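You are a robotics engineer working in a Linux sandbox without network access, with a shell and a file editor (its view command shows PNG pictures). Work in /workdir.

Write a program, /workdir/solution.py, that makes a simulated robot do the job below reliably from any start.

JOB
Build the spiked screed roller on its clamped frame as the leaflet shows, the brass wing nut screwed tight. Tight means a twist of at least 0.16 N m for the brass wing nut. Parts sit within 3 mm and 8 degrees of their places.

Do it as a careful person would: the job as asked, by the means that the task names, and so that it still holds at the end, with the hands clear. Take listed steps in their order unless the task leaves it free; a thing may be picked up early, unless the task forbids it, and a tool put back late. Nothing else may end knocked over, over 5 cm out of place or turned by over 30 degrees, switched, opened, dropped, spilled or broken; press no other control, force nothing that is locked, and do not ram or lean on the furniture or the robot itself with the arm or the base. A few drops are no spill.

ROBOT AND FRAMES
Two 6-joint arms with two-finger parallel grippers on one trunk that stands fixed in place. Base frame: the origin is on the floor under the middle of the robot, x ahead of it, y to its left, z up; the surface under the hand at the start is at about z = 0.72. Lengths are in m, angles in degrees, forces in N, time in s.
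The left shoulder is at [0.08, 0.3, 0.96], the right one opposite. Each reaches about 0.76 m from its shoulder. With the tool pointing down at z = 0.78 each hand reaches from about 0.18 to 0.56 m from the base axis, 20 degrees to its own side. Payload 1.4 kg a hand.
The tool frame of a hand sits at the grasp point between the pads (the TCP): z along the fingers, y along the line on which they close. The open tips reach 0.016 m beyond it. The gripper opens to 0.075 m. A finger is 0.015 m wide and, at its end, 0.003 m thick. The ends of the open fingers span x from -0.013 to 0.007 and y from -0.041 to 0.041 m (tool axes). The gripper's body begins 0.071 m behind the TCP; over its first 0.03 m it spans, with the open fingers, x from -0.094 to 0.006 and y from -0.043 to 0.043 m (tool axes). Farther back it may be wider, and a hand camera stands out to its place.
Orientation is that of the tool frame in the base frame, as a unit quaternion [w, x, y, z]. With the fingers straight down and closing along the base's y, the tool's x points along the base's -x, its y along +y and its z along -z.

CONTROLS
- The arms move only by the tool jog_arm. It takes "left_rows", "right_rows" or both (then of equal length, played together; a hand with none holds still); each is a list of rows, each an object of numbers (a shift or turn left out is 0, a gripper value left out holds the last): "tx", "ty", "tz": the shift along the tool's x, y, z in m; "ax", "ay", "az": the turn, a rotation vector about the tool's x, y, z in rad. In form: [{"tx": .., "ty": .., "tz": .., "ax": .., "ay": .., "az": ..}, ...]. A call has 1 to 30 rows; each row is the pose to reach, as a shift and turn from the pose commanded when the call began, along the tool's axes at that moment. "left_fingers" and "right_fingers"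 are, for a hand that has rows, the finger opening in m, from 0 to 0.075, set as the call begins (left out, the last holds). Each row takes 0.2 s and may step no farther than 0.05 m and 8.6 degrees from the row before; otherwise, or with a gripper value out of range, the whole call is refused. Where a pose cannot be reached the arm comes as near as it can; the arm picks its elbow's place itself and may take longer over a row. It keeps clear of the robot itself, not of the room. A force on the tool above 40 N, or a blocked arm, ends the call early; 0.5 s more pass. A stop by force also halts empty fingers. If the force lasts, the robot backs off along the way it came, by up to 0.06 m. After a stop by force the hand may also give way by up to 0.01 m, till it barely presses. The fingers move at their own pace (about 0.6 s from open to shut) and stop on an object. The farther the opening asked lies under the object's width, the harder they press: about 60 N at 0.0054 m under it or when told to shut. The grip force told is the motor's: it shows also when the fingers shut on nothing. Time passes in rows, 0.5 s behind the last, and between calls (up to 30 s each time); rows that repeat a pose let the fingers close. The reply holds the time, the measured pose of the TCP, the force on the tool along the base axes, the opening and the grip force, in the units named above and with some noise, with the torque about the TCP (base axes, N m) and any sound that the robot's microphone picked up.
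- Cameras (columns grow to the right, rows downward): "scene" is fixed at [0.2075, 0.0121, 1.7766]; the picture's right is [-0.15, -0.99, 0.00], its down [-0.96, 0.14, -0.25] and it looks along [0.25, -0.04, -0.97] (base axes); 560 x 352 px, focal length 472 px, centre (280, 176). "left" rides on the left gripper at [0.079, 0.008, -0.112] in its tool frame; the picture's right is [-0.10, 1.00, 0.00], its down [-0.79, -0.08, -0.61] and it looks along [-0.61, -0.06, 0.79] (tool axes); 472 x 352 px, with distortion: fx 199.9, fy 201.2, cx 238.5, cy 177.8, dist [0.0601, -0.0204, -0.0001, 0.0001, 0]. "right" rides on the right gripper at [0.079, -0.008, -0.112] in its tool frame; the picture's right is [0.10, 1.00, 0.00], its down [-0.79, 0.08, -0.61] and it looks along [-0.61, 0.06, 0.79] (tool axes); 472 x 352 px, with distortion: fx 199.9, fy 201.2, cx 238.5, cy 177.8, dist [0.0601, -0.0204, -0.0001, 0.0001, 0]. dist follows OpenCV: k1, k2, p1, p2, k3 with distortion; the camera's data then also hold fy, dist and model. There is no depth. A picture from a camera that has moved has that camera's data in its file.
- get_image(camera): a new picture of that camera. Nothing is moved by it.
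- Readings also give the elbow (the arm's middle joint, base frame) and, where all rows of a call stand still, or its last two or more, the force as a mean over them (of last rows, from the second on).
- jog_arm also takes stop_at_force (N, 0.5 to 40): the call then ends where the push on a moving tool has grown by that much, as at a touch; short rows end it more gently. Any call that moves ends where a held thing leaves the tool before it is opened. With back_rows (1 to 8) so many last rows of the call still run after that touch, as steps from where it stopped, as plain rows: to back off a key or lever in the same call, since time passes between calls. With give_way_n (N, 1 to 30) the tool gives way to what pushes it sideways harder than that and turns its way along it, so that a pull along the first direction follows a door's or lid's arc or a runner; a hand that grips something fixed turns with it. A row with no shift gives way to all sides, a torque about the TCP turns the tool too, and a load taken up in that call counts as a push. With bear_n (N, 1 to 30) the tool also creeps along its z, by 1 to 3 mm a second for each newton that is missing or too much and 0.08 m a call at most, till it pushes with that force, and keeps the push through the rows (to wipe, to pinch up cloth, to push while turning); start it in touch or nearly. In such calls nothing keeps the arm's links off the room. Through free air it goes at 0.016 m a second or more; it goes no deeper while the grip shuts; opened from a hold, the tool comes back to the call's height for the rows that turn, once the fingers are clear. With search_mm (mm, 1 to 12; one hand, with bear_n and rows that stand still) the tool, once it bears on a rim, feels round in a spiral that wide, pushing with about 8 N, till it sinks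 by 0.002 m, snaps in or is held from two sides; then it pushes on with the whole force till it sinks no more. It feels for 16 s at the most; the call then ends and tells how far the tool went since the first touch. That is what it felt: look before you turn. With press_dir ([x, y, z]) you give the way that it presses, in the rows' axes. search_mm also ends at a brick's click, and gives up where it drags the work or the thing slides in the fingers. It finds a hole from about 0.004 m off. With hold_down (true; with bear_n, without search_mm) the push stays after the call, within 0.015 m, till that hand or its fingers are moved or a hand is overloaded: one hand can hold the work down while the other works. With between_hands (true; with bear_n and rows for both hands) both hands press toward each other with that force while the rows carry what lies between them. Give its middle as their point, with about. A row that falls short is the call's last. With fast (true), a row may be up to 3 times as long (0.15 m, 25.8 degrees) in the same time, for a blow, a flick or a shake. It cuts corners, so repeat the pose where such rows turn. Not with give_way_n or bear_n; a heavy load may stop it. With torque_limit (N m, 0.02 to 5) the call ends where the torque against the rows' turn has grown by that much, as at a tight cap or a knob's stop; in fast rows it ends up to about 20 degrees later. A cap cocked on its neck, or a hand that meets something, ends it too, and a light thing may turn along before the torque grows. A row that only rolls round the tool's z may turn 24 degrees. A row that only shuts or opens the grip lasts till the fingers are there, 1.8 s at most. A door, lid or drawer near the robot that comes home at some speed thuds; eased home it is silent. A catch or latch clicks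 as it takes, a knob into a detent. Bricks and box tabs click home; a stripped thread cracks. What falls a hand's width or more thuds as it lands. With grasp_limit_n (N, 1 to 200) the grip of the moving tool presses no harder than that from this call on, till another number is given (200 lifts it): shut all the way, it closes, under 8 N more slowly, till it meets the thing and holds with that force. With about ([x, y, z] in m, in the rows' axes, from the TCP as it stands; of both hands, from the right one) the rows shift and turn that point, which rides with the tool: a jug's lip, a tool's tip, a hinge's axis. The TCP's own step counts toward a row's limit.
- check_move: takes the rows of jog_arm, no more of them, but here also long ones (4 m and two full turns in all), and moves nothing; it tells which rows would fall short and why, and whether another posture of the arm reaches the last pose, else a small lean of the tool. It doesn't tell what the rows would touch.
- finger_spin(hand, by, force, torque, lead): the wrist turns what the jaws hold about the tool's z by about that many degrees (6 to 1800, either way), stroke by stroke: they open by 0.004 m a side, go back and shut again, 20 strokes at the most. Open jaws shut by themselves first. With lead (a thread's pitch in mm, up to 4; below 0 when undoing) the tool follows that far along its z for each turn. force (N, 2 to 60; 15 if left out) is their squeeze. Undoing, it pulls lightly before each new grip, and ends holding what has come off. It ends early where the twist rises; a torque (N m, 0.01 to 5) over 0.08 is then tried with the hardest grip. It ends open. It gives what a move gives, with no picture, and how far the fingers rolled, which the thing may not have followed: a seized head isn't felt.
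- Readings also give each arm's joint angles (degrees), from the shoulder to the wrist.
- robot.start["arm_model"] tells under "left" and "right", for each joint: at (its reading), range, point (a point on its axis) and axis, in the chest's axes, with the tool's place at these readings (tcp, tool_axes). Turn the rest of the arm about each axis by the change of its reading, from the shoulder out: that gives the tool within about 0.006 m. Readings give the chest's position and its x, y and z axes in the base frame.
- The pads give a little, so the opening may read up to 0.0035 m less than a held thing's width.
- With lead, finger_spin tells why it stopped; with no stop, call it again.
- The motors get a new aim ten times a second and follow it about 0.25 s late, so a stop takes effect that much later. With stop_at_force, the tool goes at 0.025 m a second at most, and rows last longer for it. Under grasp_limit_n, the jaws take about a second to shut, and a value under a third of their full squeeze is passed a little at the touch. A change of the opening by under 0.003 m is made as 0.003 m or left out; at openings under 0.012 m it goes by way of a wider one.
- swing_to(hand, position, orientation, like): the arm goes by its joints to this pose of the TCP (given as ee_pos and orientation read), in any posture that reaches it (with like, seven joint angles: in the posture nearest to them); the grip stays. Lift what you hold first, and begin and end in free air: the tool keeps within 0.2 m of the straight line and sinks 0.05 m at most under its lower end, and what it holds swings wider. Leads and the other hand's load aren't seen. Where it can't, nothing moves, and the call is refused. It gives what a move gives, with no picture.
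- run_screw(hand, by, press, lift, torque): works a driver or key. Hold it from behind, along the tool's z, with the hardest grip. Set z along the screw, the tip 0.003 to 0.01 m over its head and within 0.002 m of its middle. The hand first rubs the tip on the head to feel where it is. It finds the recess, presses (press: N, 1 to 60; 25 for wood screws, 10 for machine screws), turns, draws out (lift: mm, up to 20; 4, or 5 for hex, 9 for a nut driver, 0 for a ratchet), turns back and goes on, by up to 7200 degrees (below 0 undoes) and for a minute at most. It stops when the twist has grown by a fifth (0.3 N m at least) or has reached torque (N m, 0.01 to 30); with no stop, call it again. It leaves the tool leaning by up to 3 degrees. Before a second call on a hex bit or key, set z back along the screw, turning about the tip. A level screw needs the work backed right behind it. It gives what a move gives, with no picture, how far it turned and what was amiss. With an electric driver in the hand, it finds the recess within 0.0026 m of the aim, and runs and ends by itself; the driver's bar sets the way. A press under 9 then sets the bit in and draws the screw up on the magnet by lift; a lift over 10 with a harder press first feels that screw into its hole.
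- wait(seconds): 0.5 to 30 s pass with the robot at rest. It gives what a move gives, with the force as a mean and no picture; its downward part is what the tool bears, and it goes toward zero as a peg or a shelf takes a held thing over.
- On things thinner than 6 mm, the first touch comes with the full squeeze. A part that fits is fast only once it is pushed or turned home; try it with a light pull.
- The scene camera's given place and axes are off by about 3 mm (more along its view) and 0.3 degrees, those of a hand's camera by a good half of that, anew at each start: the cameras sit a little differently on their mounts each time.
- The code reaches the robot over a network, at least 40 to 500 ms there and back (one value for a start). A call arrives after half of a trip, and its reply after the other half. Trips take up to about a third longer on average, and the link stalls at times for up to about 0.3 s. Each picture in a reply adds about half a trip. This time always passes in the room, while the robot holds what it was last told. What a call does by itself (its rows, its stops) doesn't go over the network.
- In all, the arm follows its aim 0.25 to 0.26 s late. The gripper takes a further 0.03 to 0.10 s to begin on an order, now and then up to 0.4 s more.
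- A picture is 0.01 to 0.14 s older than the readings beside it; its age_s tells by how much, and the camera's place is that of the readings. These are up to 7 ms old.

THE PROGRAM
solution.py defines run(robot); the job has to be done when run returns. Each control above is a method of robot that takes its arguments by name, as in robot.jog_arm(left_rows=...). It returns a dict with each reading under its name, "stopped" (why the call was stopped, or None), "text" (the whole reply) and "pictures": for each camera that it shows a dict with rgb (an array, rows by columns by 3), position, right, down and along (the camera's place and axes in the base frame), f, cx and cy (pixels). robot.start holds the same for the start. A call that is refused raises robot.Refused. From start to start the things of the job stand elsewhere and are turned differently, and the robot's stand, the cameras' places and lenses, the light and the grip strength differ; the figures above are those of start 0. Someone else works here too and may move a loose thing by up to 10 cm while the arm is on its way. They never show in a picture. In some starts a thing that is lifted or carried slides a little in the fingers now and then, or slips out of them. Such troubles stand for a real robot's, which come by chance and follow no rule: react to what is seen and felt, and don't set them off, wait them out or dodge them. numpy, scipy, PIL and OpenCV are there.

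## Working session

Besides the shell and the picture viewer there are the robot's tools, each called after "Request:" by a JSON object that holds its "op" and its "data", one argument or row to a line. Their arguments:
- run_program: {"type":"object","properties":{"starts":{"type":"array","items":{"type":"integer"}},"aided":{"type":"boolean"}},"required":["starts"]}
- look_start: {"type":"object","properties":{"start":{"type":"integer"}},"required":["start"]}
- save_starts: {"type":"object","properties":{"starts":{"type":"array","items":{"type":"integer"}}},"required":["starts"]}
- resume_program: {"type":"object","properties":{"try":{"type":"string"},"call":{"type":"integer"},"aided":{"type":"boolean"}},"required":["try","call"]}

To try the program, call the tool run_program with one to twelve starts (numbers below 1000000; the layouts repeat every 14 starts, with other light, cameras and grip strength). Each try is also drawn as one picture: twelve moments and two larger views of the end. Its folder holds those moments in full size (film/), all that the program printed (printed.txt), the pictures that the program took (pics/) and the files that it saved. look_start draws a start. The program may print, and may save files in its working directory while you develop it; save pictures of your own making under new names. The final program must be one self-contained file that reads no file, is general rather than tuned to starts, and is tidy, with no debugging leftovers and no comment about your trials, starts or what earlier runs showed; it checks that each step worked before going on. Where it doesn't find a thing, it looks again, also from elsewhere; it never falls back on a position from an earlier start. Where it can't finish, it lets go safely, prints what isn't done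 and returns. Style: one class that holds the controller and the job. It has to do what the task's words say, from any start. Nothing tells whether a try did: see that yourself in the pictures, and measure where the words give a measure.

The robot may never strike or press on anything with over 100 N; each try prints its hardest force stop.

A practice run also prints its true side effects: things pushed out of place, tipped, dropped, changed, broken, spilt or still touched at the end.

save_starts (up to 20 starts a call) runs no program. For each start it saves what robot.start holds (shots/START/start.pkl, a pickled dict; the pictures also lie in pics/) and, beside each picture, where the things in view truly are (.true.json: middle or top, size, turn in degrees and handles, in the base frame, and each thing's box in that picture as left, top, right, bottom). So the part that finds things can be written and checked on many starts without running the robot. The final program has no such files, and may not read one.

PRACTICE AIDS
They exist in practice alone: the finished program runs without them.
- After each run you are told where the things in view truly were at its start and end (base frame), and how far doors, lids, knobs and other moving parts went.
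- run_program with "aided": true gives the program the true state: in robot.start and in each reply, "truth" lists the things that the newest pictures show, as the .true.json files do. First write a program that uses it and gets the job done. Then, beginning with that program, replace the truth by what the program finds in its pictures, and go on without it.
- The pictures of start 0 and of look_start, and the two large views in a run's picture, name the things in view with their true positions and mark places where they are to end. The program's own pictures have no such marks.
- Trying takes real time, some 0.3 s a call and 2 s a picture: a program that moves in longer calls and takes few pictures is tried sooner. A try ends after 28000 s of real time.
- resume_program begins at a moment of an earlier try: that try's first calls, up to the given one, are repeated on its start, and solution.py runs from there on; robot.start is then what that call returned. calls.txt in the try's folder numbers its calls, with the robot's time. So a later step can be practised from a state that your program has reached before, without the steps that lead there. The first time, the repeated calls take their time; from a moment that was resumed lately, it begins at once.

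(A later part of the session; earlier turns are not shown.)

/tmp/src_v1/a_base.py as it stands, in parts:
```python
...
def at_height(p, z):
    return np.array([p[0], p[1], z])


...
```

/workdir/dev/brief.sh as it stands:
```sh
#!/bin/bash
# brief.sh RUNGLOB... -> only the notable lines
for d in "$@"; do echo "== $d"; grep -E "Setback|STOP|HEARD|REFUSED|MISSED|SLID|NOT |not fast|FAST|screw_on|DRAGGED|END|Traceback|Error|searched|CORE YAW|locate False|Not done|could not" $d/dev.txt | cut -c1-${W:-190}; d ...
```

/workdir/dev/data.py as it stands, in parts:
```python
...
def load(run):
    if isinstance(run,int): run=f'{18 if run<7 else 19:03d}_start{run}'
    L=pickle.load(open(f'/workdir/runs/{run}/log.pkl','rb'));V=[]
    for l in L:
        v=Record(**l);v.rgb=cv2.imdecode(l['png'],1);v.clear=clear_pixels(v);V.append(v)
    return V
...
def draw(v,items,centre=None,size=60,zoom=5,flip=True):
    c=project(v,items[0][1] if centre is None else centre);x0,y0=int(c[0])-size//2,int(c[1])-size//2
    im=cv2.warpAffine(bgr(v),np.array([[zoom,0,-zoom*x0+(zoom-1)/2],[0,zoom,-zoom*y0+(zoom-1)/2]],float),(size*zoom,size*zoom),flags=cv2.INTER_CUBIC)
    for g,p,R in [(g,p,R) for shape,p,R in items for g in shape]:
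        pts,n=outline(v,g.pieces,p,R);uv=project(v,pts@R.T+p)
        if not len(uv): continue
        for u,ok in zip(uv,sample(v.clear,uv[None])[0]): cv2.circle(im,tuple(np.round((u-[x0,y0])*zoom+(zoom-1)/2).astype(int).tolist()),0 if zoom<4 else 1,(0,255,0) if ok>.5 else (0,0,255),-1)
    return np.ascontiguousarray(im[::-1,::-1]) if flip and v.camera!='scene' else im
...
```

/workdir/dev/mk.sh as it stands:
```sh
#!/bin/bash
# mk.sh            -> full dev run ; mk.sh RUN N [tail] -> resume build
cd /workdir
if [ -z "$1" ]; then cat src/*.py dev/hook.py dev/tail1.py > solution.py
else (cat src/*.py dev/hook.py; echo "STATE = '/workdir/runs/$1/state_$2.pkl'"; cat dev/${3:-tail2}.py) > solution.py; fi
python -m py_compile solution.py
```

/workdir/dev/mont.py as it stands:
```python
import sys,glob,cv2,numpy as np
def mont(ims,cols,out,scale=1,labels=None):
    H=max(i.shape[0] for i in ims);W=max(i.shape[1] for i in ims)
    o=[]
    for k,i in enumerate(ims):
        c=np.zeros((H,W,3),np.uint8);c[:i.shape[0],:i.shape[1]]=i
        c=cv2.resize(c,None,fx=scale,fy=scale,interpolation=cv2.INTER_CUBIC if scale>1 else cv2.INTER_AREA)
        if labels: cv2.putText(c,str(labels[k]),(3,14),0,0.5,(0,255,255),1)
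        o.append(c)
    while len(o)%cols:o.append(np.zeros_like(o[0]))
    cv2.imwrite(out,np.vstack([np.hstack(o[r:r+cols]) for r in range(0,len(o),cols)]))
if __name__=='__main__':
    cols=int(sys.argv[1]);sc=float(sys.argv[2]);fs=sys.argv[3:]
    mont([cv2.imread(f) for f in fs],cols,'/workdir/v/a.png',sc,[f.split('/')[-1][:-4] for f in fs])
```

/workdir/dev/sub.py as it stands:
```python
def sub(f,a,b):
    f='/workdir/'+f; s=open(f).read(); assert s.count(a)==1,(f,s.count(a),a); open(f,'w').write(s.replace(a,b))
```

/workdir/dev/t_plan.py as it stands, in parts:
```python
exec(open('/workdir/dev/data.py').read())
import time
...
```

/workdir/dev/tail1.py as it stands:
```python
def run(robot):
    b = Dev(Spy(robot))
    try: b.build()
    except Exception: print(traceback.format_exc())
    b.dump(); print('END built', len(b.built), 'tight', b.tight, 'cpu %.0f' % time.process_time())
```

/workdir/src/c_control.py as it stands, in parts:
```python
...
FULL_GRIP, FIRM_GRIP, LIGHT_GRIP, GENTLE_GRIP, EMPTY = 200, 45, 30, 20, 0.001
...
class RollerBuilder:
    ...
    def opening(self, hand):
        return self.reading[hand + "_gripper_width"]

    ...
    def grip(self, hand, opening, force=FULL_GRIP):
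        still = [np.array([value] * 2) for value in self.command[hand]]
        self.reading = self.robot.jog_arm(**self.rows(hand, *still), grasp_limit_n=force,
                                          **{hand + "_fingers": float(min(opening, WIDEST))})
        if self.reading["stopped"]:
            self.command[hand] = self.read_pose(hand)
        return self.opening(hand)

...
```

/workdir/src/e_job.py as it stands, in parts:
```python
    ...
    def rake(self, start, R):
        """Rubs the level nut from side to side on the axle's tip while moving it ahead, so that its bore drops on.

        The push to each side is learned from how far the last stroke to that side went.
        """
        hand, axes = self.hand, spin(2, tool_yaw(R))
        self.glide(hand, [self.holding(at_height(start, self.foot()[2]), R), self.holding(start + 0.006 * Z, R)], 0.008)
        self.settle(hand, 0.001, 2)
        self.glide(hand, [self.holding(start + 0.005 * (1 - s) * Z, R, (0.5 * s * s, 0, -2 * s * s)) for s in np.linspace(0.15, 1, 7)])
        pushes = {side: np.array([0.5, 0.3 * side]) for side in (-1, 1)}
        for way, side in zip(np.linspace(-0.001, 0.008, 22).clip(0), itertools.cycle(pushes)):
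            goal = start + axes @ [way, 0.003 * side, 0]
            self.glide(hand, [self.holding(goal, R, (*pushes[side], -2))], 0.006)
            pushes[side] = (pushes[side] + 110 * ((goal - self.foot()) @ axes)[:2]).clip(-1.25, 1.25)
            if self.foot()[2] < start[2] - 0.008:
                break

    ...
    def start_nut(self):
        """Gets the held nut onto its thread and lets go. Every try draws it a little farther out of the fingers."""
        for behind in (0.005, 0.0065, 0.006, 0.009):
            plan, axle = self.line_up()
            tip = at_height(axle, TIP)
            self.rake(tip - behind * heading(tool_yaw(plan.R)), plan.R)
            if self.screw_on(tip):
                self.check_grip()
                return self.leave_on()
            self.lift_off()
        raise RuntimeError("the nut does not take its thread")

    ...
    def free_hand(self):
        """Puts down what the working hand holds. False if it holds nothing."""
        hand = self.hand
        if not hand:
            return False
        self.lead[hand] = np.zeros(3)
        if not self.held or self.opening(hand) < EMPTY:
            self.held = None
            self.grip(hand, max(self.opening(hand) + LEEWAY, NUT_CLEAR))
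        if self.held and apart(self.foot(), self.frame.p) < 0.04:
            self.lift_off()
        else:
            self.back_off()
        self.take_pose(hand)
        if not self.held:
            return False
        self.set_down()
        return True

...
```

```bash
cd /workdir; cut -c1-420 runs/049_start7/dev.txt; dev/mk.sh 047_start8 513
```

```text
[413 610s] approach disc right drag yaw 37 tilt 40 cost 17.1 [630.1 -82.8 720. ]
[414 610s] locate True score 0.68/0.68 moved [-1.1 -0.9  0. ] vs truth [-1.5 -1.7  0. ] tilt 0/0
[418 620s] DRAGGED disc [ -1.7 -49.5   0. ] tilt 50 slant 0.5 [[0.5, -0.3, 12.9], [-2.7, -47.1, -0.9]]
[421 624s] approach disc right fit yaw 20 tilt 40 cost 0.7 [ 628.2 -133.7  720. ]
[422 624s] locate True score 0.55/0.55 moved [-4.   5.2  0. ] vs truth [ 0.8 -2.6  0. ] tilt 0/0
[428 632s] picked close look 0.56 [-0.   1.5 -0.5] widths [0.0388] lead [-3.1  0.8  2. ]
[433 638s] held ['0.76'] change [ 0.   0.8 -0.9] [-0.  0.  0.] vs truth [ 0.8 -3.5 -0.8] tilt 1/1
[436 647s] sweep disc right [ -1.3  -0.6 -10.1] yaw 30 off -2 tilt 40 axle 0.53 at -2.0
[441 658s] slid on *-22 t-0.3,4.5 t-0.4,-2.4 to 0.9014 of 0.9020 in 5 calls
[446 662s] SEATED disc [('0.47', array([ 1. , -1.5, -0.2]))] [(0.893, 'ring'), (0.908, 'disc')]
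[446 662s] checkpoint 11 cpu 4
[449 666s] approach collar right fit yaw 30 tilt 35 cost 0.6 [ 597.4 -146.9  720. ]
[450 666s] locate True score 0.75/0.75 moved [-0.2 -0.   0. ] vs truth [ 0.5 -1.5  0. ] tilt 0/0
[459 676s] picked close look 0.72 [0.  0.8 0.3] widths [0.0156] lead [-4.6  0.7  0.1]
[463 680s] held ['0.65'] change [0.  0.8 0.2] [-0. -0.  0.] vs truth [-0.1 -3.8 -0.2] tilt 0/1
[465 688s] sweep collar right [ -1.8  -0.5 -14.1] yaw 28 off -3 tilt 35 axle 0.49 at -1.8
[468 692s] slid on t-0.7,4.6 t-1.2,-2.8 to 0.9147 of 0.9140 in 3 calls
[473 695s] SEATED collar [('0.42', array([ 0.7, -1.1, -1.1]))] [(0.908, 'disc'), (0.919, 'llar')]
[473 695s] checkpoint 12 cpu 4
[476 700s] approach nut right raise yaw 64 tilt -10 cost 3.6 [ 429.8 -214.3  728. ]
[477 700s] locate True score 0.58/0.58 moved [-0.9 -1.4  0. ] vs truth [-1.1 -2.9 -0. ] tilt 90/90 dyaw -2
[486 712s] picked close look 0.58 [1.2 0.7 0. ] widths [0.0388] lead [-3.8  2.2  1.8]
[487 712s] held ['0.49'] change [-0.   1.4  1.3] [-0.8  0.  -0. ] vs truth [-1.7 -1.1  1.8] tilt 90/90 dyaw -4
[495 727s] set down nut [ 392.6 -249.9  720. ] upright
[498 732s] approach nut right fit yaw 46 tilt 35 cost 1.9 [ 392.6 -249.9  720. ]
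[499 732s] locate True score 0.54/0.54 moved [-4.5  3.7  0. ] vs truth [ 3.  -2.4  0.5] tilt 0/0 dyaw -1
[507 742s] picked close look 0.56 [0.  0.4 0.6] widths [0.0024] lead [-4.3  2.   2.1]
[510 745s] held [] change [0. 0. 0.] [0. 0. 0.] vs truth [ 0.3 -3.4 -1.1] tilt 0/0 dyaw -1
[536 780s] rake -3.3,-0.1,-1.4 | -3.0,-2.4,-1.7 | -2.0,0.9,-1.4 | -2.2,-2.9,-1.5 | -0.3,4.1,-1.4 | -0.3,-3.8,-1.6 | 1.6,1.8,-1.5 | 1.9,-2.9,-1.4 | 2.4,3.1,-1.4 | 2.5,-4.1,-1.2 | 2.8,2.3,-1.7 | 4.0,-2.7,-2.2 | 4.0,1.2,-2.7 | 3.2,-2.1,-3.3 | 4.0,1.1,-2.9 | 3.2,-2.1,-3.2 | 4.2,1.4,-3.1 | 3.2,-2.3,-3.1 | 4.1,1.6,-3.3 | 3.2,-2.2,-3.2 | 4.3,1.5,-2.9 | 3.2,-2.4,-3.6 | 4.2,1.5,-3.1
[539 789s] screw_on True raked to [-0.8  1.6 -3.1] then [-0.1 -2.  -3. ] [961.3, 959.2, 960.2, 960.0] off 19 tilt 34 axle 0.23 at -0.8
[544 794s] SEATED nut [('0.58', array([ 1. , -1.5,  0.1]))] [(0.919, 'llar'), (0.943, ' nut')]
[544 794s] checkpoint 13 cpu 10
[549 799s] sight_nut [ 0.7 -1.  -0.4] 2.431759195669045 vs key 4 (np.float64(0.57), 0) (np.float64(0.42), -72)
  STOP 600 jog_arm stopped in row 15 (right hand): the torque grew by the amount asked; the commanded pose is now the measured one
[602 988s] FAST idle 0.00 before 0.13 now 1.00 turned 0.8 w 0.0139 foot 0.9252
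[607 992s] SEATED nut [('0.52', array([ 0.7, -1.1, -0.6]))] [(0.919, 'llar'), (0.936, ' nut')]
The roller is built and its nut is tight.
END built 13 tight True cpu 11
```

Request:
{"op": "resume_program", "data": {
  "try": "047_start8",
  "call": 513,
  "aided": true
}}

```text
start 8: the program ran to its end; ended at 1136 s after 194 calls; force stops 0; side effects: none; picture: runs/050_start8/film.png
truly, at the start (base frame, m): six-sided core middle [0.599, -0.29, 0.798], turned -104.0 degrees; spike ring middle [0.329, -0.244, 0.728], turned 179.0 degrees; spike ring middle [0.251, -0.136, 0.728], turned -66.0 degrees; spike ring middle [0.501, -0.043, 0.728], turned 159.0 degrees; spike ring middle [0.292, -0.049, 0.728], turned 93.0 degrees; spike ring middle [0.445, -0.153, 0.728], turned -72.0 degrees; spike ring middle [0.404, -0.04, 0.728], turned 92.0 degrees; spike ring middle [0.409, -0.4, 0.728], turned 178.0 degrees; spike ring middle [0.58, -0.131, 0.728], turned -78.0 degrees; end disc middle [0.433, -0.522, 0.726], turned 82.0 degrees; end disc middle [0.312, -0.41, 0.726], turned 50.0 degrees; steel collar middle [0.512, -0.373, 0.725], turned -30.0 degrees; brass wing nut middle [0.57, -0.215, 0.728], turned 96.0 degrees; long walnut block middle [0.363, 0.245, 0.73], turned -89.0 degrees; long walnut block middle [0.433, 0.245, 0.73], turned -90.0 degrees; long walnut block middle [0.293, 0.245, 0.73], turned -90.0 degrees
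truly, at the end (base frame, m): spike ring middle [0.408, -0.25, 0.893], turned -141.0 degrees; spike ring middle [0.408, -0.25, 0.814], turned -141.0 degrees; spike ring middle [0.408, -0.25, 0.798], turned 159.0 degrees; spike ring middle [0.408, -0.25, 0.829], turned 39.0 degrees; spike ring middle [0.408, -0.25, 0.877], turned -21.0 degrees; spike ring middle [0.408, -0.25, 0.845], turned 99.0 degrees; spike ring middle [0.408, -0.25, 0.782], turned 159.0 degrees; spike ring middle [0.408, -0.25, 0.861], turned -21.0 degrees; end disc middle [0.409, -0.25, 0.908], turned 150.0 degrees; brass wing nut middle [0.408, -0.25, 0.936], turned -160.0 degrees; parquet frame middle [0.392, 0.45, 0.736], turned -90.0 degrees; long oak block middle [0.363, 0.655, 0.73], turned -89.0 degrees; blue mailer left inner wall middle [0.346, -0.714, 0.721], turned to -0.0 degrees (shut 90.0, open 0.0); blue mailer left wall top middle [0.346, -0.747, 0.721], turned to -0.0 degrees (shut 90.0, open 0.0); blue mailer left front ear middle [0.265, -0.793, 0.721], turned to -0.0 degrees (shut 90.0, open 0.0); long walnut block middle [0.293, 0.245, 0.73], turned -90.0 degrees
truly, parts that move: blue mailer left inner wall turns from 90 (shut) to 0 (open) degrees: -0 at the start, -0 to -0 on the way, -0 at the end; blue mailer left wall top turns from 90 (shut) to 0 (open) degrees: -0 at the start, -0 to -0 on the way, -0 at the end; blue mailer left front ear turns from 90 (shut) to 0 (open) degrees: -0 at the start, -0 to -0 on the way, -0 at the end
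```

```bash
cd /workdir; cut -c1-420 runs/050_start8/dev.txt
```

```text
[516 771s] approach nut right drag yaw -7 tilt 40 cost 21.9 [ 560.9 -217.8  728. ]
[517 771s] locate True score 0.53/0.53 moved [-0.4 -0.5  0. ] vs truth [ 1.2 -2.2 -0. ] tilt 90/90 dyaw -1
[521 782s] DRAGGED nut [-45.9  40.7   0. ] tilt 50 slant -0.5 [[0.2, -0.5, 12.7], [-46.3, 39.5, -5.2]]
[524 788s] approach nut right shift yaw -257 tilt -20 cost 13.2 [ 514.6 -177.6  728. ]
[525 788s] locate False score 0.49/0.51 moved [-7.3  7.4  0. ] vs truth [-0.6 -1.9 -0.6] tilt 93/90 dyaw -12
[527 790s] approach nut right shift yaw -252 tilt -25 cost 13.7 [ 509.1 -186.4  728. ]
[528 790s] locate True score 0.51/0.51 moved [-0.1  1.6  0. ] vs truth [ 0.4 -0.2 -0.6] tilt 93/90 dyaw -5
[535 799s] picked close look 0.50 [-1.7  0.1  0. ] widths [0.0126] lead [ 1.2 -1.7 -0.8]
[542 808s] set down nut [371.3 -87.5 728. ] lying
[545 813s] approach nut right raise yaw 32 tilt -10 cost 0.7 [371.3 -87.5 728. ]
[546 813s] locate False score 0.44/0.46 moved [ 1.7 -9.7  0. ] vs truth [-0.1 -2.6 -0.1] tilt 91/90 dyaw 4
[548 815s] approach nut right raise yaw 26 tilt -10 cost 0.4 [377.9 -94.8 728. ]
[549 815s] locate True score 0.46/0.46 moved [0.6 1.4 0. ] vs truth [ 0.8 -1.3 -0.1] tilt 91/90 dyaw 3
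  STOP 561 jog_arm stopped in row 1 (right hand): the held thing left the tool; the commanded pose is now the measured one
[561 828s] MISSED close look 0.56 [ 0.1 -0.8  0. ] widths [0.0378] lead [ 1.8 -0.1  0.3]
Setback: a move was stopped: stopped in row 1 (right hand): the held thing left the tool; the commanded pose is now the measured one
[561 828s] checkpoint 12 cpu 9
[570 841s] set down nut [ 335.2 -125.   728. ] lying
[573 844s] approach nut right raise yaw 33 tilt -10 cost 0.1 [ 335.2 -125.   728. ]
[574 844s] locate False score 0.01/0.51 moved [44.8 -1.3 -0. ] vs truth [ 0.2 -1.6 -0. ] tilt 90/90 dyaw -0
[576 847s] approach nut right raise yaw -2 tilt -10 cost 0.5 [ 373.6 -101.8  728. ]
[577 847s] locate True score 0.52/0.52 moved [ 0.4 -1.2  0. ] vs truth [ 1.5 -2.1 -0. ] tilt 90/90 dyaw 1
[585 857s] picked close look 0.55 [-0.1  0.2  0. ] widths [0.0378] lead [-0.6 -0.6 -4.2]
[586 857s] held ['0.50'] change [-0.  -0.  -0.7] [ 0.5 -0.   0. ] vs truth [ 0.2 -0.5 -0.2] tilt 90/89 dyaw 4
[593 869s] set down nut [ 375.7 -158.8  720. ] upright
[596 873s] approach nut right fit yaw -56 tilt 40 cost 1.8 [ 375.7 -158.8  720. ]
[597 873s] locate True score 0.50/0.50 moved [-0.2 -3.1  0. ] vs truth [ 2.5 -0.5  0.5] tilt 0/0 dyaw -0
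[604 881s] picked close look 0.50 [-0.   0.3  0.4] widths [0.0021] lead [-0.6 -0.8 -3.7]
[608 887s] held [] change [0. 0. 0.] [0. 0. 0.] vs truth [ 0.2  0.2 -1.2] tilt 0/1 dyaw -1
[633 918s] rake -2.1,1.3,-2.3 | -1.9,-0.9,-2.1 | -1.6,2.4,-2.1 | -0.3,-4.1,-2.1 | 1.4,1.8,-2.0 | 1.5,-2.7,-2.0 | 3.4,3.2,-2.9 | 3.1,0.7,-2.8 | 3.3,3.2,-3.2 | 2.9,0.2,-3.0 | 3.1,3.0,-3.0 | 2.9,-0.1,-3.0 | 3.4,3.2,-3.1 | 3.0,-0.2,-3.1 | 3.3,3.1,-3.1 | 2.9,0.2,-3.2 | 3.4,3.3,-3.3 | 3.1,0.0,-3.2 | 3.3,2.6,-3.4 | 3.1,-0.1,-2.8 | 3.5,3.4,-3.1 | 3.2,0.0,-2.9 | 3.6,3.1,-3.0
[636 925s] screw_on True raked to [-1.4  3.1 -3. ] then [-2.8 -1.  -3.6] [949.6, 952.6, 953.1, 952.4] off 12 tilt 39 axle 0.13 at -0.4
[641 930s] SEATED nut [('0.38', array([-0. ,  0.2,  1.2]))] [(0.919, 'llar'), (0.943, ' nut')]
[641 930s] checkpoint 13 cpu 18
[646 934s] sight_nut [-0.2  1.2  0.8] 9.876860007950597 vs key 11 (np.float64(0.36), 0) (np.float64(0.35), -74)
  STOP 696 jog_arm stopped in row 16 (right hand): the torque grew by the amount asked; the commanded pose is now the measured one
[698 1126s] FAST idle -0.02 before 0.18 now 0.79 turned 0.3 w 0.0140 foot 0.9264
[703 1131s] SEATED nut [('0.31', array([-0. ,  0. ,  0.5]))] [(0.919, 'llar'), (0.936, ' nut')]
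The roller is built and its nut is tight.
END built 13 tight True cpu 19
```

```bash
cd /workdir; cat > /tmp/v.py <<'E'
exec(open('/workdir/dev/data.py').read())
ims=[]
for run in ('050_start8','049_start7','047_start5','047_start6','043_start1'):
  for v in load(run):
    if v.tag in ('inspect','sight_nut') and len(v.built)>=12:
        t=[t for t in v.truth if 'nut' in t['name']][0];p=at_height(v.frame['p'],t['centre'][2]-.0105)
        im=draw(v,[],p+.008*Z,80,4);cv2.putText(im,'%s %d'%(run,v.n),(3,14),0,.5,(0,0,255));ims.append(im)
mont(ims,4,'v/a.png')
E
python /tmp/v.py; grep -h "SEATED nut\|SEATED coll\|SEATED disc\|SEATED core" runs/04[3-9]_*/dev.txt runs/050*/dev.txt | sed 's/^[^]]*\] //; s/array//' | cut -c1-60 | sort | awk '{printf "%s %s %s; ", $1,$2,$3}'
```

```text
NOT SEATED collar; NOT SEATED collar; SEATED collar [('0.35',; SEATED collar [('0.38',; SEATED collar [('0.42',; SEATED collar [('0.42',; SEATED collar [('0.45',; SEATED collar [('0.45',; SEATED collar [('0.49',; SEATED collar [('0.55',; SEATED core [('0.27',; SEATED core [('0.32',; SEATED core [('0.34',; SEATED core [('0.35',; SEATED core [('0.36',; SEATED core [('0.37',; SEATED core [('0.37',; SEATED core [('0.38',; SEATED disc [('0.29',; SEATED disc [('0.31',; SEATED disc [('0.37',; SEATED disc [('0.40',; SEATED disc [('0.44',; SEATED disc [('0.45',; SEATED disc [('0.47',; SEATED disc [('0.47',; SEATED disc [('0.49',; SEATED disc [('0.50',; SEATED disc [('0.50',; SEATED disc [('0.50',; SEATED disc [('0.52',; SEATED disc [('0.53',; SEATED disc [('0.53',; SEATED disc [('0.54',; SEATED nut [('0.31',; SEATED nut [('0.34',; SEATED nut [('0.38',; SEATED nut [('0.41',; SEATED nut [('0.42',; SEATED nut [('0.44',; SEATED nut [('0.50',; SEATED nut [('0.51',; SEATED nut [('0.52',; SEATED nut [('0.53',;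 SEATED nut [('0.56',; SEATED nut [('0.58',; SEATED nut [('0.62',; SEATED nut [('0.63',; SEATED nut [('0.63',; 
```

View /workdir/v/a.png

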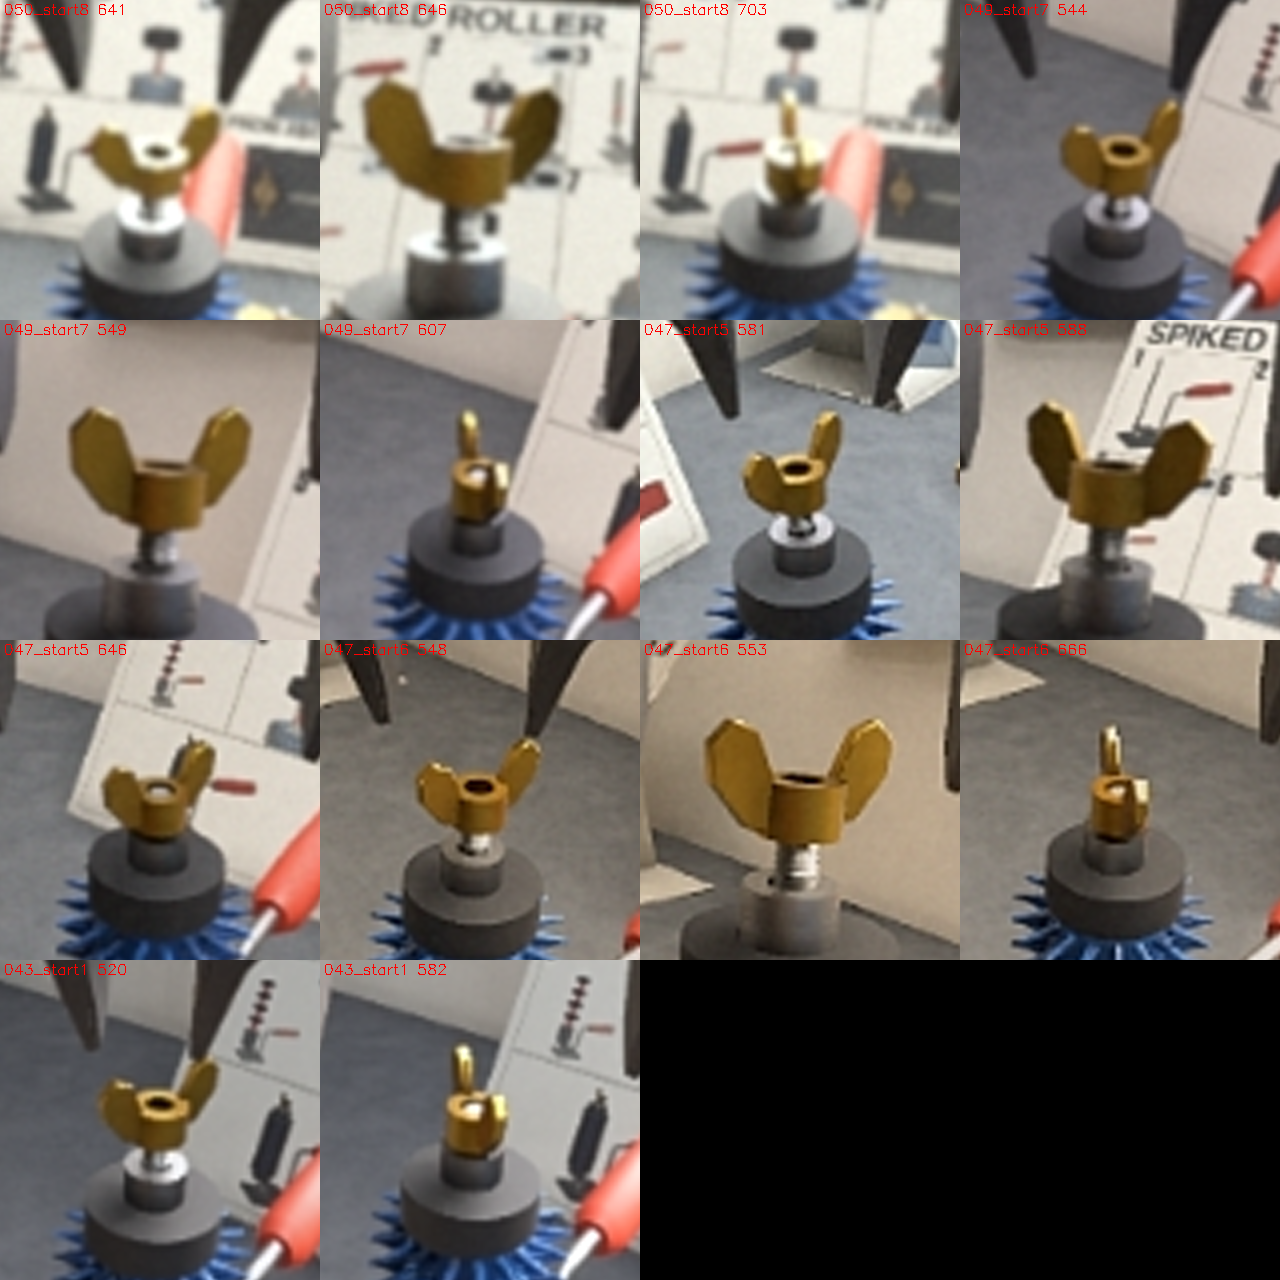

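```bash
cd /workdir; cat > /tmp/e.py <<'E'
import sys;sys.path.insert(0,'/workdir/dev')
from sub import sub
W,C,P,J,S='src/b_ways.py','src/c_control.py','src/d_plan.py','src/e_job.py','src/b_spots.py'
sub(J,"for behind in (0.005, 0.0065, 0.006, 0.009):","for behind in (0.0035, 0.005, 0.007):")
sub(J,"(0.5 * s * s, 0, -2 * s * s))","(0.8 * s * s, 0, -2 * s * s))")
sub(J,"np.array([0.5, 0.3 * side])","np.array([0.8, 0.3 * side])")
sub(J,"        if not self.held or self.opening(hand) < EMPTY:\n","        if not self.held or self.grip(hand, 0, LIGHT_GRIP) < EMPTY:\n")
E
python /tmp/e.py; dev/mk.sh
```

```text
(no output)
```

Request:
{"op": "run_program", "data": {
  "starts": [23,24,25,26,27,14],
  "aided": true
}}

```text
start 23: the program ran to its end; ended at 957 s after 622 calls; force stops 0; side effects: none; picture: runs/051_start23/film.png
truly, at the start (base frame, m): six-sided core middle [0.546, -0.033, 0.798], turned -83.0 degrees; spike ring middle [0.314, 0.005, 0.728], turned 109.0 degrees; spike ring middle [0.331, 0.289, 0.728], turned -112.0 degrees; spike ring middle [0.392, 0.14, 0.728], turned 88.0 degrees; spike ring middle [0.284, 0.105, 0.728], turned -139.0 degrees; spike ring middle [0.428, 0.012, 0.728], turned 100.0 degrees; spike ring middle [0.532, 0.322, 0.728], turned -94.0 degrees; spike ring middle [0.475, 0.212, 0.728], turned 83.0 degrees; spike ring middle [0.324, 0.372, 0.728], turned -90.0 degrees; end disc middle [0.633, 0.042, 0.726], turned 101.0 degrees; end disc middle [0.425, -0.126, 0.726], turned 113.0 degrees; steel collar middle [0.466, -0.063, 0.725], turned -147.0 degrees; brass wing nut middle [0.308, -0.107, 0.728], turned 99.0 degrees; blue mailer left inner wall middle [0.396, -0.364, 0.721], turned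 to -0.0 degrees (shut 90.0, open 0.0); blue mailer left wall top middle [0.396, -0.397, 0.721], turned to -0.0 degrees (shut 90.0, open 0.0); blue mailer left outer wall middle [0.396, -0.431, 0.721], turned to -0.0 degrees (shut 90.0, open 0.0)
truly, at the end (base frame, m): spike ring middle [0.458, 0.1, 0.814], turned 80.0 degrees; spike ring middle [0.458, 0.1, 0.845], turned -160.0 degrees; spike ring middle [0.458, 0.1, 0.829], turned 140.0 degrees; spike ring middle [0.458, 0.1, 0.798], turned -160.0 degrees; spike ring middle [0.458, 0.1, 0.782], turned 80.0 degrees; spike ring middle [0.458, 0.1, 0.893], turned -100.0 degrees; spike ring middle [0.458, 0.1, 0.877], turned 80.0 degrees; spike ring middle [0.458, 0.1, 0.861], turned 140.0 degrees; end disc middle [0.458, 0.101, 0.908], turned 92.0 degrees; end disc middle [0.458, 0.1, 0.768], turned -178.0 degrees; steel collar middle [0.458, 0.101, 0.919], turned -150.0 degrees; brass wing nut middle [0.458, 0.1, 0.936], turned -109.0 degrees; short walnut block middle [0.343, 0.475, 0.73], turned -91.0 degrees; blue mailer front wall middle [0.314, -0.55, 0.721], turned to 0.0 degrees (shut 90.0, open 0.0); long walnut block middle [0.343, 0.595, 0.73], turned -90.0 degrees; blue mailer left front ear middle [0.315, -0.443, 0.721], turned to -0.0 degrees (shut 90.0, open 0.0)
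truly, parts that move: blue mailer left inner wall turns from 90 (shut) to 0 (open) degrees: -0 at the start, -0 to -0 on the way, -0 at the end; blue mailer left wall top turns from 90 (shut) to 0 (open) degrees: -0 at the start, -0 to -0 on the way, -0 at the end; blue mailer left outer wall turns from 90 (shut) to 0 (open) degrees: -0 at the start, -0 to -0 on the way, -0 at the end; blue mailer front wall turns from 90 (shut) to 0 (open) degrees: 0 at the start, 0 to 0 on the way, 0 at the end; blue mailer left front ear turns from 90 (shut) to 0 (open) degrees: -0 at the start, -0 to -0 on the way, -0 at the end; blue mailer right front ear turns from 90 (shut) to 0 (open) degrees: -0 at the start, -0 to -0 on the way, -0 at the end

start 24: the program ran to its end; ended at 1082 s after 683 calls; force stops 0; side effects: none; picture: runs/051_start24/film.png
truly, at the start (base frame, m): six-sided core middle [0.589, -0.07, 0.798], turned -69.0 degrees; spike ring middle [0.314, 0.047, 0.728], turned -113.0 degrees; spike ring middle [0.471, 0.251, 0.728], turned 134.0 degrees; spike ring middle [0.391, -0.055, 0.728], turned 35.0 degrees; spike ring middle [0.518, 0.117, 0.728], turned 163.0 degrees; spike ring middle [0.346, 0.259, 0.728], turned -97.0 degrees; spike ring middle [0.414, 0.153, 0.728], turned -31.0 degrees; spike ring middle [0.489, -0.128, 0.728], turned -171.0 degrees; spike ring middle [0.594, 0.217, 0.728], turned 157.0 degrees; end disc middle [0.386, -0.257, 0.726], turned -129.0 degrees; end disc middle [0.329, 0.18, 0.726], turned 48.0 degrees; steel collar middle [0.266, 0.132, 0.725], turned 150.0 degrees; brass wing nut middle [0.507, -0.217, 0.728], turned -139.0 degrees; short walnut block middle [0.343, 0.375, 0.73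], turned -91.0 degrees; square walnut block middle [0.413, 0.392, 0.73], turned -91.0 degrees; short walnut block middle [0.483, 0.375, 0.73], turned -89.0 degrees
truly, at the end (base frame, m): spike ring middle [0.458, 0.0, 0.798], turned -121.0 degrees; spike ring middle [0.458, 0.0, 0.893], turned 179.0 degrees; spike ring middle [0.458, 0.0, 0.782], turned 59.0 degrees; spike ring middle [0.458, 0.0, 0.861], turned 179.0 degrees; spike ring middle [0.458, 0.0, 0.845], turned -121.0 degrees; spike ring middle [0.458, 0.0, 0.829], turned -61.0 degrees; spike ring middle [0.458, 0.0, 0.814], turned -121.0 degrees; spike ring middle [0.458, 0.0, 0.877], turned 59.0 degrees; end disc middle [0.458, 0.0, 0.768], turned -31.0 degrees; end disc middle [0.458, 0.0, 0.908], turned 47.0 degrees; steel collar middle [0.458, 0.0, 0.919], turned 161.0 degrees; brass wing nut middle [0.458, 0.0, 0.936], turned 62.0 degrees; blue mailer left front ear middle [0.315, -0.543, 0.721], turned to -0.0 degrees (shut 90.0, open 0.0); long walnut block middle [0.343, 0.495, 0.73], turned -90.0 degrees; blue mailer front wall middle [0.314, -0.65, 0.721], turned to 0.0 degrees (shut 90.0, open 0.0); blue mailer left outer wall middle [0.396, -0.531, 0.721], turned to -0.0 degrees (shut 90.0, open 0.0)
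truly, parts that move: blue mailer left inner wall turns from 90 (shut) to 0 (open) degrees: -0 at the start, -0 to -0 on the way, -0 at the end; blue mailer left wall top turns from 90 (shut) to 0 (open) degrees: -0 at the start, -0 to -0 on the way, -0 at the end; blue mailer left front ear turns from 90 (shut) to 0 (open) degrees: -0 at the start, -0 to -0 on the way, -0 at the end; blue mailer front wall turns from 90 (shut) to 0 (open) degrees: 0 at the start, 0 to 0 on the way, 0 at the end; blue mailer left outer wall turns from 90 (shut) to 0 (open) degrees: -0 at the start, -0 to -0 on the way, -0 at the end

start 25: the program ran to its end; ended at 1037 s after 596 calls; force stops 0; side effects: none; picture: runs/051_start25/film.png
truly, at the start (base frame, m): six-sided core middle [0.548, -0.232, 0.798], turned -91.0 degrees; spike ring middle [0.376, 0.006, 0.728], turned -18.0 degrees; spike ring middle [0.343, 0.177, 0.728], turned 164.0 degrees; spike ring middle [0.287, -0.181, 0.728], turned 72.0 degrees; spike ring middle [0.32, 0.09, 0.728], turned -84.0 degrees; spike ring middle [0.253, 0.174, 0.728], turned -107.0 degrees; spike ring middle [0.462, 0.064, 0.728], turned 174.0 degrees; spike ring middle [0.581, 0.006, 0.728], turned -7.0 degrees; spike ring middle [0.548, 0.148, 0.728], turned 160.0 degrees; end disc middle [0.283, -0.258, 0.726], turned -165.0 degrees; end disc middle [0.415, -0.383, 0.726], turned 33.0 degrees; steel collar middle [0.398, -0.28, 0.725], turned 180.0 degrees; brass wing nut middle [0.478, -0.218, 0.728], turned -35.0 degrees; square walnut block middle [0.363, 0.292, 0.73], turned -91.0 degrees; short walnut block middle [0.433, 0.275, 0.73], turned -89.0 degrees; long walnut block middle [0.433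, 0.395, 0.73], turned -90.0 degrees
truly, at the end (base frame, m): spike ring middle [0.408, -0.1, 0.798], turned -1.0 degrees; spike ring middle [0.408, -0.1, 0.893], turned 179.0 degrees; spike ring middle [0.408, -0.1, 0.782], turned -1.0 degrees; spike ring middle [0.408, -0.1, 0.829], turned -121.0 degrees; spike ring middle [0.408, -0.1, 0.877], turned -61.0 degrees; spike ring middle [0.408, -0.1, 0.814], turned 179.0 degrees; spike ring middle [0.408, -0.1, 0.845], turned 59.0 degrees; spike ring middle [0.408, -0.1, 0.861], turned 59.0 degrees; end disc middle [0.408, -0.1, 0.908], turned -164.0 degrees; end disc middle [0.408, -0.1, 0.768], turned 123.0 degrees; steel collar middle [0.409, -0.1, 0.919], turned 179.0 degrees; brass wing nut middle [0.408, -0.1, 0.936], turned -128.0 degrees; blue mailer left front ear middle [0.265, -0.643, 0.721], turned to -0.0 degrees (shut 90.0, open 0.0); long walnut block middle [0.293, 0.395, 0.73], turned -90.0 degrees; blue mailer left inner wall middle [0.346, -0.564, 0.721], turned to -0.0 degrees (shut 90.0, open 0.0); blue mailer left wall top middle [0.346, -0.597, 0.721], turned to -0.0 degrees (shut 90.0, open 0.0)
truly, parts that move: blue mailer left inner wall turns from 90 (shut) to 0 (open) degrees: -0 at the start, -0 to -0 on the way, -0 at the end; blue mailer left front ear turns from 90 (shut) to 0 (open) degrees: -0 at the start, -0 to -0 on the way, -0 at the end; blue mailer left wall top turns from 90 (shut) to 0 (open) degrees: -0 at the start, -0 to -0 on the way, -0 at the end

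start 26: the program ran to its end; ended at 674 s after 442 calls; force stops 0; side effects: none; picture: runs/051_start26/film.png
truly, at the start (base frame, m): six-sided core middle [0.409, -0.333, 0.798], turned -142.0 degrees; spike ring middle [0.276, -0.126, 0.728], turned -67.0 degrees; spike ring middle [0.501, 0.037, 0.728], turned -25.0 degrees; spike ring middle [0.301, 0.01, 0.728], turned 7.0 degrees; spike ring middle [0.532, 0.138, 0.728], turned -85.0 degrees; spike ring middle [0.46, 0.207, 0.728], turned 7.0 degrees; spike ring middle [0.689, -0.011, 0.728], turned 147.0 degrees; spike ring middle [0.626, -0.156, 0.728], turned -40.0 degrees; spike ring middle [0.408, -0.021, 0.728], turned 17.0 degrees; end disc middle [0.356, -0.26, 0.726], turned -155.0 degrees; end disc middle [0.227, -0.209, 0.726], turned 45.0 degrees; steel collar middle [0.172, -0.146, 0.725], turned -42.0 degrees; brass wing nut middle [0.522, -0.294, 0.728], turned -92.0 degrees; peg block middle [0.409, -0.333, 0.74], turned -142.0 degrees; short walnut block middle [0.578, 0.235, 0.73], turned -136.0 degrees; roller leaflet middle [0.62, -0.393, 0.853], turned -135.0 degrees
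truly, at the end (base frame, m): six-sided core middle [0.394, -0.112, 0.838], turned -120.0 degrees; spike ring middle [0.394, -0.112, 0.782], turned -120.0 degrees; spike ring middle [0.394, -0.112, 0.814], turned 0.0 degrees; spike ring middle [0.394, -0.112, 0.798], turned 0.0 degrees; spike ring middle [0.394, -0.112, 0.845], turned -60.0 degrees; spike ring middle [0.394, -0.112, 0.829], turned 0.0 degrees; spike ring middle [0.394, -0.112, 0.893], turned 120.0 degrees; spike ring middle [0.394, -0.112, 0.861], turned 0.0 degrees; spike ring middle [0.395, -0.112, 0.877], turned -61.0 degrees; end disc middle [0.395, -0.111, 0.768], turned -85.0 degrees; end disc middle [0.394, -0.112, 0.908], turned -1.0 degrees; steel collar middle [0.172, -0.146, 0.725], turned -42.0 degrees; brass wing nut middle [0.522, -0.294, 0.728], turned -92.0 degrees; walnut sample middle [0.161, -0.515, 0.728], turned -47.0 degrees; oak sample middle [0.207, -0.455, 0.728], turned -48.0 degrees; blue mailer left lid wing middle [0.076, -0.572, 0.721], turned to 0.0 degrees (shut 90.0, open 0.0)
truly, parts that move: blue mailer left lid wing turns from 90 (shut) to 0 (open) degrees: 0 at the start, 0 to 0 on the way, 0 at the end

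start 27: the program ran to its end; ended at 1263 s after 708 calls; force stops 0; side effects: none; picture: runs/051_start27/film.png
truly, at the start (base frame, m): six-sided core middle [0.619, -0.147, 0.798], turned -76.0 degrees; spike ring middle [0.449, 0.093, 0.728], turned -41.0 degrees; spike ring middle [0.359, 0.23, 0.728], turned 119.0 degrees; spike ring middle [0.394, -0.047, 0.728], turned 1.0 degrees; spike ring middle [0.675, 0.269, 0.728], turned 160.0 degrees; spike ring middle [0.54, 0.15, 0.728], turned -85.0 degrees; spike ring middle [0.55, 0.247, 0.728], turned 74.0 degrees; spike ring middle [0.641, 0.098, 0.728], turned -93.0 degrees; spike ring middle [0.458, 0.253, 0.728], turned 38.0 degrees; end disc middle [0.456, -0.233, 0.726], turned -127.0 degrees; end disc middle [0.481, -0.142, 0.726], turned -176.0 degrees; steel collar middle [0.494, -0.085, 0.725], turned -24.0 degrees; brass wing nut middle [0.383, -0.153, 0.728], turned -30.0 degrees; short walnut block middle [0.393, 0.375, 0.73], turned -91.0 degrees; square walnut block middle [0.463, 0.392, 0.73], turned -91.0 degrees; short walnut block middle [0.533, 0.375, 0.73], turned -89.0 degrees
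truly, at the end (base frame, m): spike ring middle [0.508, 0.0, 0.798], turned -61.0 degrees; spike ring middle [0.508, 0.0, 0.814], turned 119.0 degrees; spike ring middle [0.508, 0.0, 0.782], turned -1.0 degrees; spike ring middle [0.508, 0.0, 0.893], turned 59.0 degrees; spike ring middle [0.508, 0.0, 0.829], turned -61.0 degrees; spike ring middle [0.508, 0.0, 0.877], turned 118.0 degrees; spike ring middle [0.508, 0.0, 0.861], turned -121.0 degrees; spike ring middle [0.508, 0.0, 0.845], turned -61.0 degrees; end disc middle [0.508, 0.0, 0.768], turned -56.0 degrees; end disc middle [0.508, 0.0, 0.908], turned -156.0 degrees; steel collar middle [0.507, 0.0, 0.919], turned -74.0 degrees; brass wing nut middle [0.508, 0.0, 0.936], turned 169.0 degrees; blue mailer left front ear middle [0.365, -0.543, 0.721], turned to -0.0 degrees (shut 90.0, open 0.0); blue mailer front wall middle [0.364, -0.65, 0.721], turned to 0.0 degrees (shut 90.0, open 0.0); short walnut block middle [0.393, 0.375, 0.73], turned -91.0 degrees; long walnut block middle [0.463, 0.495, 0.73], turned -89.0 degrees
truly, parts that move: blue mailer left inner wall turns from 90 (shut) to 0 (open) degrees: -0 at the start, -0 to -0 on the way, -0 at the end; blue mailer left wall top turns from 90 (shut) to 0 (open) degrees: -0 at the start, -0 to -0 on the way, -0 at the end; blue mailer left front ear turns from 90 (shut) to 0 (open) degrees: -0 at the start, -0 to -0 on the way, -0 at the end; blue mailer front wall turns from 90 (shut) to 0 (open) degrees: 0 at the start, 0 to 0 on the way, 0 at the end; blue mailer left outer wall turns from 90 (shut) to 0 (open) degrees: -0 at the start, -0 to -0 on the way, -0 at the end

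start 14: the program ran to its end; ended at 1368 s after 870 calls; force stops 0; side effects: none; picture: runs/051_start14/film.png
truly, at the start (base frame, m): six-sided core middle [0.508, -0.156, 0.798], turned -96.0 degrees; spike ring middle [0.308, -0.086, 0.728], turned 174.0 degrees; spike ring middle [0.394, -0.1, 0.728], turned -7.0 degrees; spike ring middle [0.439, 0.061, 0.728], turned -27.0 degrees; spike ring middle [0.443, 0.186, 0.728], turned -119.0 degrees; spike ring middle [0.33, 0.232, 0.728], turned 45.0 degrees; spike ring middle [0.539, 0.131, 0.728], turned -2.0 degrees; spike ring middle [0.633, 0.009, 0.728], turned 121.0 degrees; spike ring middle [0.645, 0.155, 0.728], turned -83.0 degrees; end disc middle [0.574, -0.259, 0.726], turned 6.0 degrees; end disc middle [0.433, -0.184, 0.726], turned 179.0 degrees; steel collar middle [0.424, -0.308, 0.725], turned -45.0 degrees; brass wing nut middle [0.434, -0.378, 0.728], turned 26.0 degrees; square walnut block middle [0.413, 0.342, 0.73], turned -91.0 degrees; short walnut block middle [0.343, 0.325, 0.73], turned -91.0 degrees; short walnut block middle [0.483, 0.325, 0.73], turned -89.0 degrees
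truly, at the end (base frame, m): spike ring middle [0.458, -0.05, 0.814], turned 119.0 degrees; spike ring middle [0.458, -0.05, 0.782], turned -1.0 degrees; spike ring middle [0.458, -0.05, 0.798], turned -1.0 degrees; spike ring middle [0.458, -0.05, 0.861], turned -121.0 degrees; spike ring middle [0.458, -0.05, 0.829], turned -61.0 degrees; spike ring middle [0.458, -0.05, 0.845], turned -1.0 degrees; spike ring middle [0.458, -0.05, 0.893], turned 120.0 degrees; spike ring middle [0.458, -0.05, 0.877], turned -60.0 degrees; end disc middle [0.458, -0.05, 0.768], turned 44.0 degrees; end disc middle [0.458, -0.05, 0.908], turned 139.0 degrees; brass wing nut middle [0.458, -0.05, 0.936], turned -129.0 degrees; blue mailer left front ear middle [0.315, -0.593, 0.721], turned to -0.0 degrees (shut 90.0, open 0.0); long walnut block middle [0.343, 0.445, 0.73], turned -90.0 degrees; blue mailer left inner wall middle [0.396, -0.514, 0.721], turned to -0.0 degrees (shut 90.0, open 0.0); blue mailer left wall top middle [0.396, -0.547, 0.721], turned to -0.0 degrees (shut 90.0, open 0.0); blue mailer left outer wall middle [0.396, -0.581, 0.721], turned to -0.0 degrees (shut 90.0, open 0.0)
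truly, parts that move: blue mailer left inner wall turns from 90 (shut) to 0 (open) degrees: -0 at the start, -0 to -0 on the way, -0 at the end; blue mailer left wall top turns from 90 (shut) to 0 (open) degrees: -0 at the start, -0 to -0 on the way, -0 at the end; blue mailer left front ear turns from 90 (shut) to 0 (open) degrees: -0 at the start, -0 to -0 on the way, -0 at the end; blue mailer front wall turns from 90 (shut) to 0 (open) degrees: 0 at the start, 0 to 0 on the way, 0 at the end; blue mailer left outer wall turns from 90 (shut) to 0 (open) degrees: -0 at the start, -0 to -0 on the way, -0 at the end
```

```bash
cd /workdir; dev/brief.sh runs/051_*
```

```text
== runs/051_start14
[260 404s] MISSED close look 0.02 [ 0.  -1.2  0.4] widths [0.0704] lead [0. 0. 0.]
Setback: the ring is not where it was
[342 492s] searched [('ring', [439.0, 185.0], '0.23'), ('ring', [326.0, 232.0], '0.22'), ('ring', [492.0, 54.0], '0.21'), ('ring', [640.0, 154.0], '0.19'), ('ring', [628.0, 9.0], '0.18'), ('
[562 834s] locate False score 0.40/0.51 moved [ 4.7 -2.3  4.2] vs truth [-6.4  0.4 -0.1] tilt 120/120 dyaw 1
[587 869s] locate False score 0.15/0.54 moved [-1.2 17.5 -0. ] vs truth [-2.3  4.5 -0. ] tilt 90/90 dyaw 1
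  STOP 605 jog_arm stopped in row 4 (right hand): the held thing left the tool; the commanded pose is now the measured one
Setback: a move was stopped: stopped in row 4 (right hand): the held thing left the tool; the commanded pose is now the measured one
[693 987s] searched [('nut', [328.0, -120.0], '0.19')]
[715 1023s] locate False score 0.31/0.52 moved [ 4.8  8.7 -0. ] vs truth [-1.   6.3 -0. ] tilt 90/90 dyaw -0
  STOP 732 jog_arm stopped in row 4 (right hand): the held thing left the tool; the commanded pose is now the measured one
Setback: a move was stopped: stopped in row 4 (right hand): the held thing left the tool; the commanded pose is now the measured one
[745 1070s] locate False score 0.25/0.60 moved [-4.3  5.8  8. ] vs truth [-2.   0.4 -2. ] tilt 90/0 dyaw -3
[749 1075s] locate False score 0.14/0.57 moved [ 8.1 -0.6 -8. ] vs truth [-4.4  0.   0.5] tilt 0/0 dyaw -1
[791 1138s] screw_on True raked to [-0.5  0.6 -3.9] then [ 2.6 -3.2 -3.5] [958.2, 957.3, 959.0, 958.1] off 19 tilt 34 axle 0.31 at 0.6
  STOP 859 jog_arm stopped in row 15 (right hand): the torque grew by the amount asked; the commanded pose is now the measured one
[861 1357s] FAST idle -0.02 before 0.21 now 0.77 turned 0.2 w 0.0139 foot 0.9252
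END built 13 tight True cpu 126
== runs/051_start23
[225 308s] MISSED close look 0.04 [-0.   1.4 -3. ] widths [0.0707] lead [0. 0. 0.]
[228 311s] locate False score 0.03/0.48 moved [-54.9 -15.9   0. ] vs truth [ 4.1 -0.8  0. ] tilt 0/0 dyaw 0
[468 630s] NOT SEATED collar [('0.28', array([ 0.1, -0.1, -0.3]))] [(0.908, 'disc'), (0.919, 'llar')]
[471 632s] NOT SEATED collar [('0.09', array([-0.8,  0.2, -2.4]))] [(0.908, 'disc'), (0.919, 'llar')]
[541 726s] screw_on True raked to [-0.1  1.4 -3.5] then [ 0.6 -1.6 -3.1] [959.7, 958.4, 960.3, 959.6] off 26 tilt 43 axle 0.35 at 2.9
[610 942s] FAST idle -0.04 before 0.32 now 1.00 turned 4.9 w 0.0141 foot 0.9273
[615 949s] NOT SEATED nut [('0.29', array([-0. , -0.1,  1.1]))] [(0.919, 'llar'), (0.936, ' nut')]
END built 13 tight True cpu 98
== runs/051_start24
[435 623s] NOT ON t-12.9,12.0 t-16.5,-10.5 to 0.9146 of 0.9140 in 2 calls
[454 651s] NOT SEATED collar [('0.31', array([-0.2, -0.2, -5.1]))] [(0.908, 'disc'), (0.919, 'llar')]
[555 785s] screw_on True raked to [-0.7  0.7 -4.1] then [ 1.6 -2.1 -4.1] [952.4, 950.6, 951.9, 951.2] off 24 tilt 39 axle 0.39 at 1.5
  STOP 672 jog_arm stopped in row 13 (right hand): the torque grew by the amount asked; the commanded pose is now the measured one
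[674 1071s] FAST idle -0.01 before 0.18 now 0.71 turned 0.5 w 0.0140 foot 0.9256
END built 13 tight True cpu 98
== runs/051_start25
[457 720s] locate False score 0.49/0.50 moved [ 0.2 -1.8  0. ] vs truth [-1.1  1.8 -0.4] tilt 92/90 dyaw -11
[469 734s] SLID ['0.36', '0.46'] change [ 2.  -0.7 -1.4] [ 1.8 -7.9 -0.1] vs truth [ 0.  -0.2 -0.6] tilt 85/90 dyaw -11
[481 758s] locate False score 0.18/0.56 moved [ 4.1 -1.4  0. ] vs truth [1.4 0.4 0.5] tilt 0/0 dyaw -1
[524 821s] screw_on True raked to [-2.4  2.1 -4.9] then [-1.3 -2.1 -4.9] [950.3, 954.5, 955.5, 955.2] off 21 tilt 39 axle 0.29 at -0.7
  STOP 585 jog_arm stopped in row 15 (right hand): the torque grew by the amount asked; the commanded pose is now the measured one
[587 1026s] FAST idle -0.01 before 0.17 now 0.77 turned 0.6 w 0.0139 foot 0.9247
END built 13 tight True cpu 109
== runs/051_start26
Traceback (most recent call last):
ValueError: need at least one array to concatenate
END built 11 tight False cpu 82
== runs/051_start27
[191 317s] MISSED close look 0.03 [ 0.  -1.1 -0.6] widths [0.0701] lead [0. 0. 0.]
[194 320s] locate False score 0.01/0.34 moved [ 8.  82.9  0. ] vs truth [0.3 5.1 0. ] tilt 0/0 dyaw -10
[551 898s] screw_on True raked to [ 0.3  1.6 -3.1] then [-0.3  1.8 -1.8] [973.2, 971.5, 975.0, 973.0] off 24 tilt 39 axle 0.40 at -0.7
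  STOP 697 jog_arm stopped in row 13 (left hand): the torque grew by the amount asked; the commanded pose is now the measured one
[699 1249s] FAST idle -0.03 before 0.26 now 0.72 turned 0.3 w 0.0141 foot 0.9266
END built 13 tight True cpu 85
```

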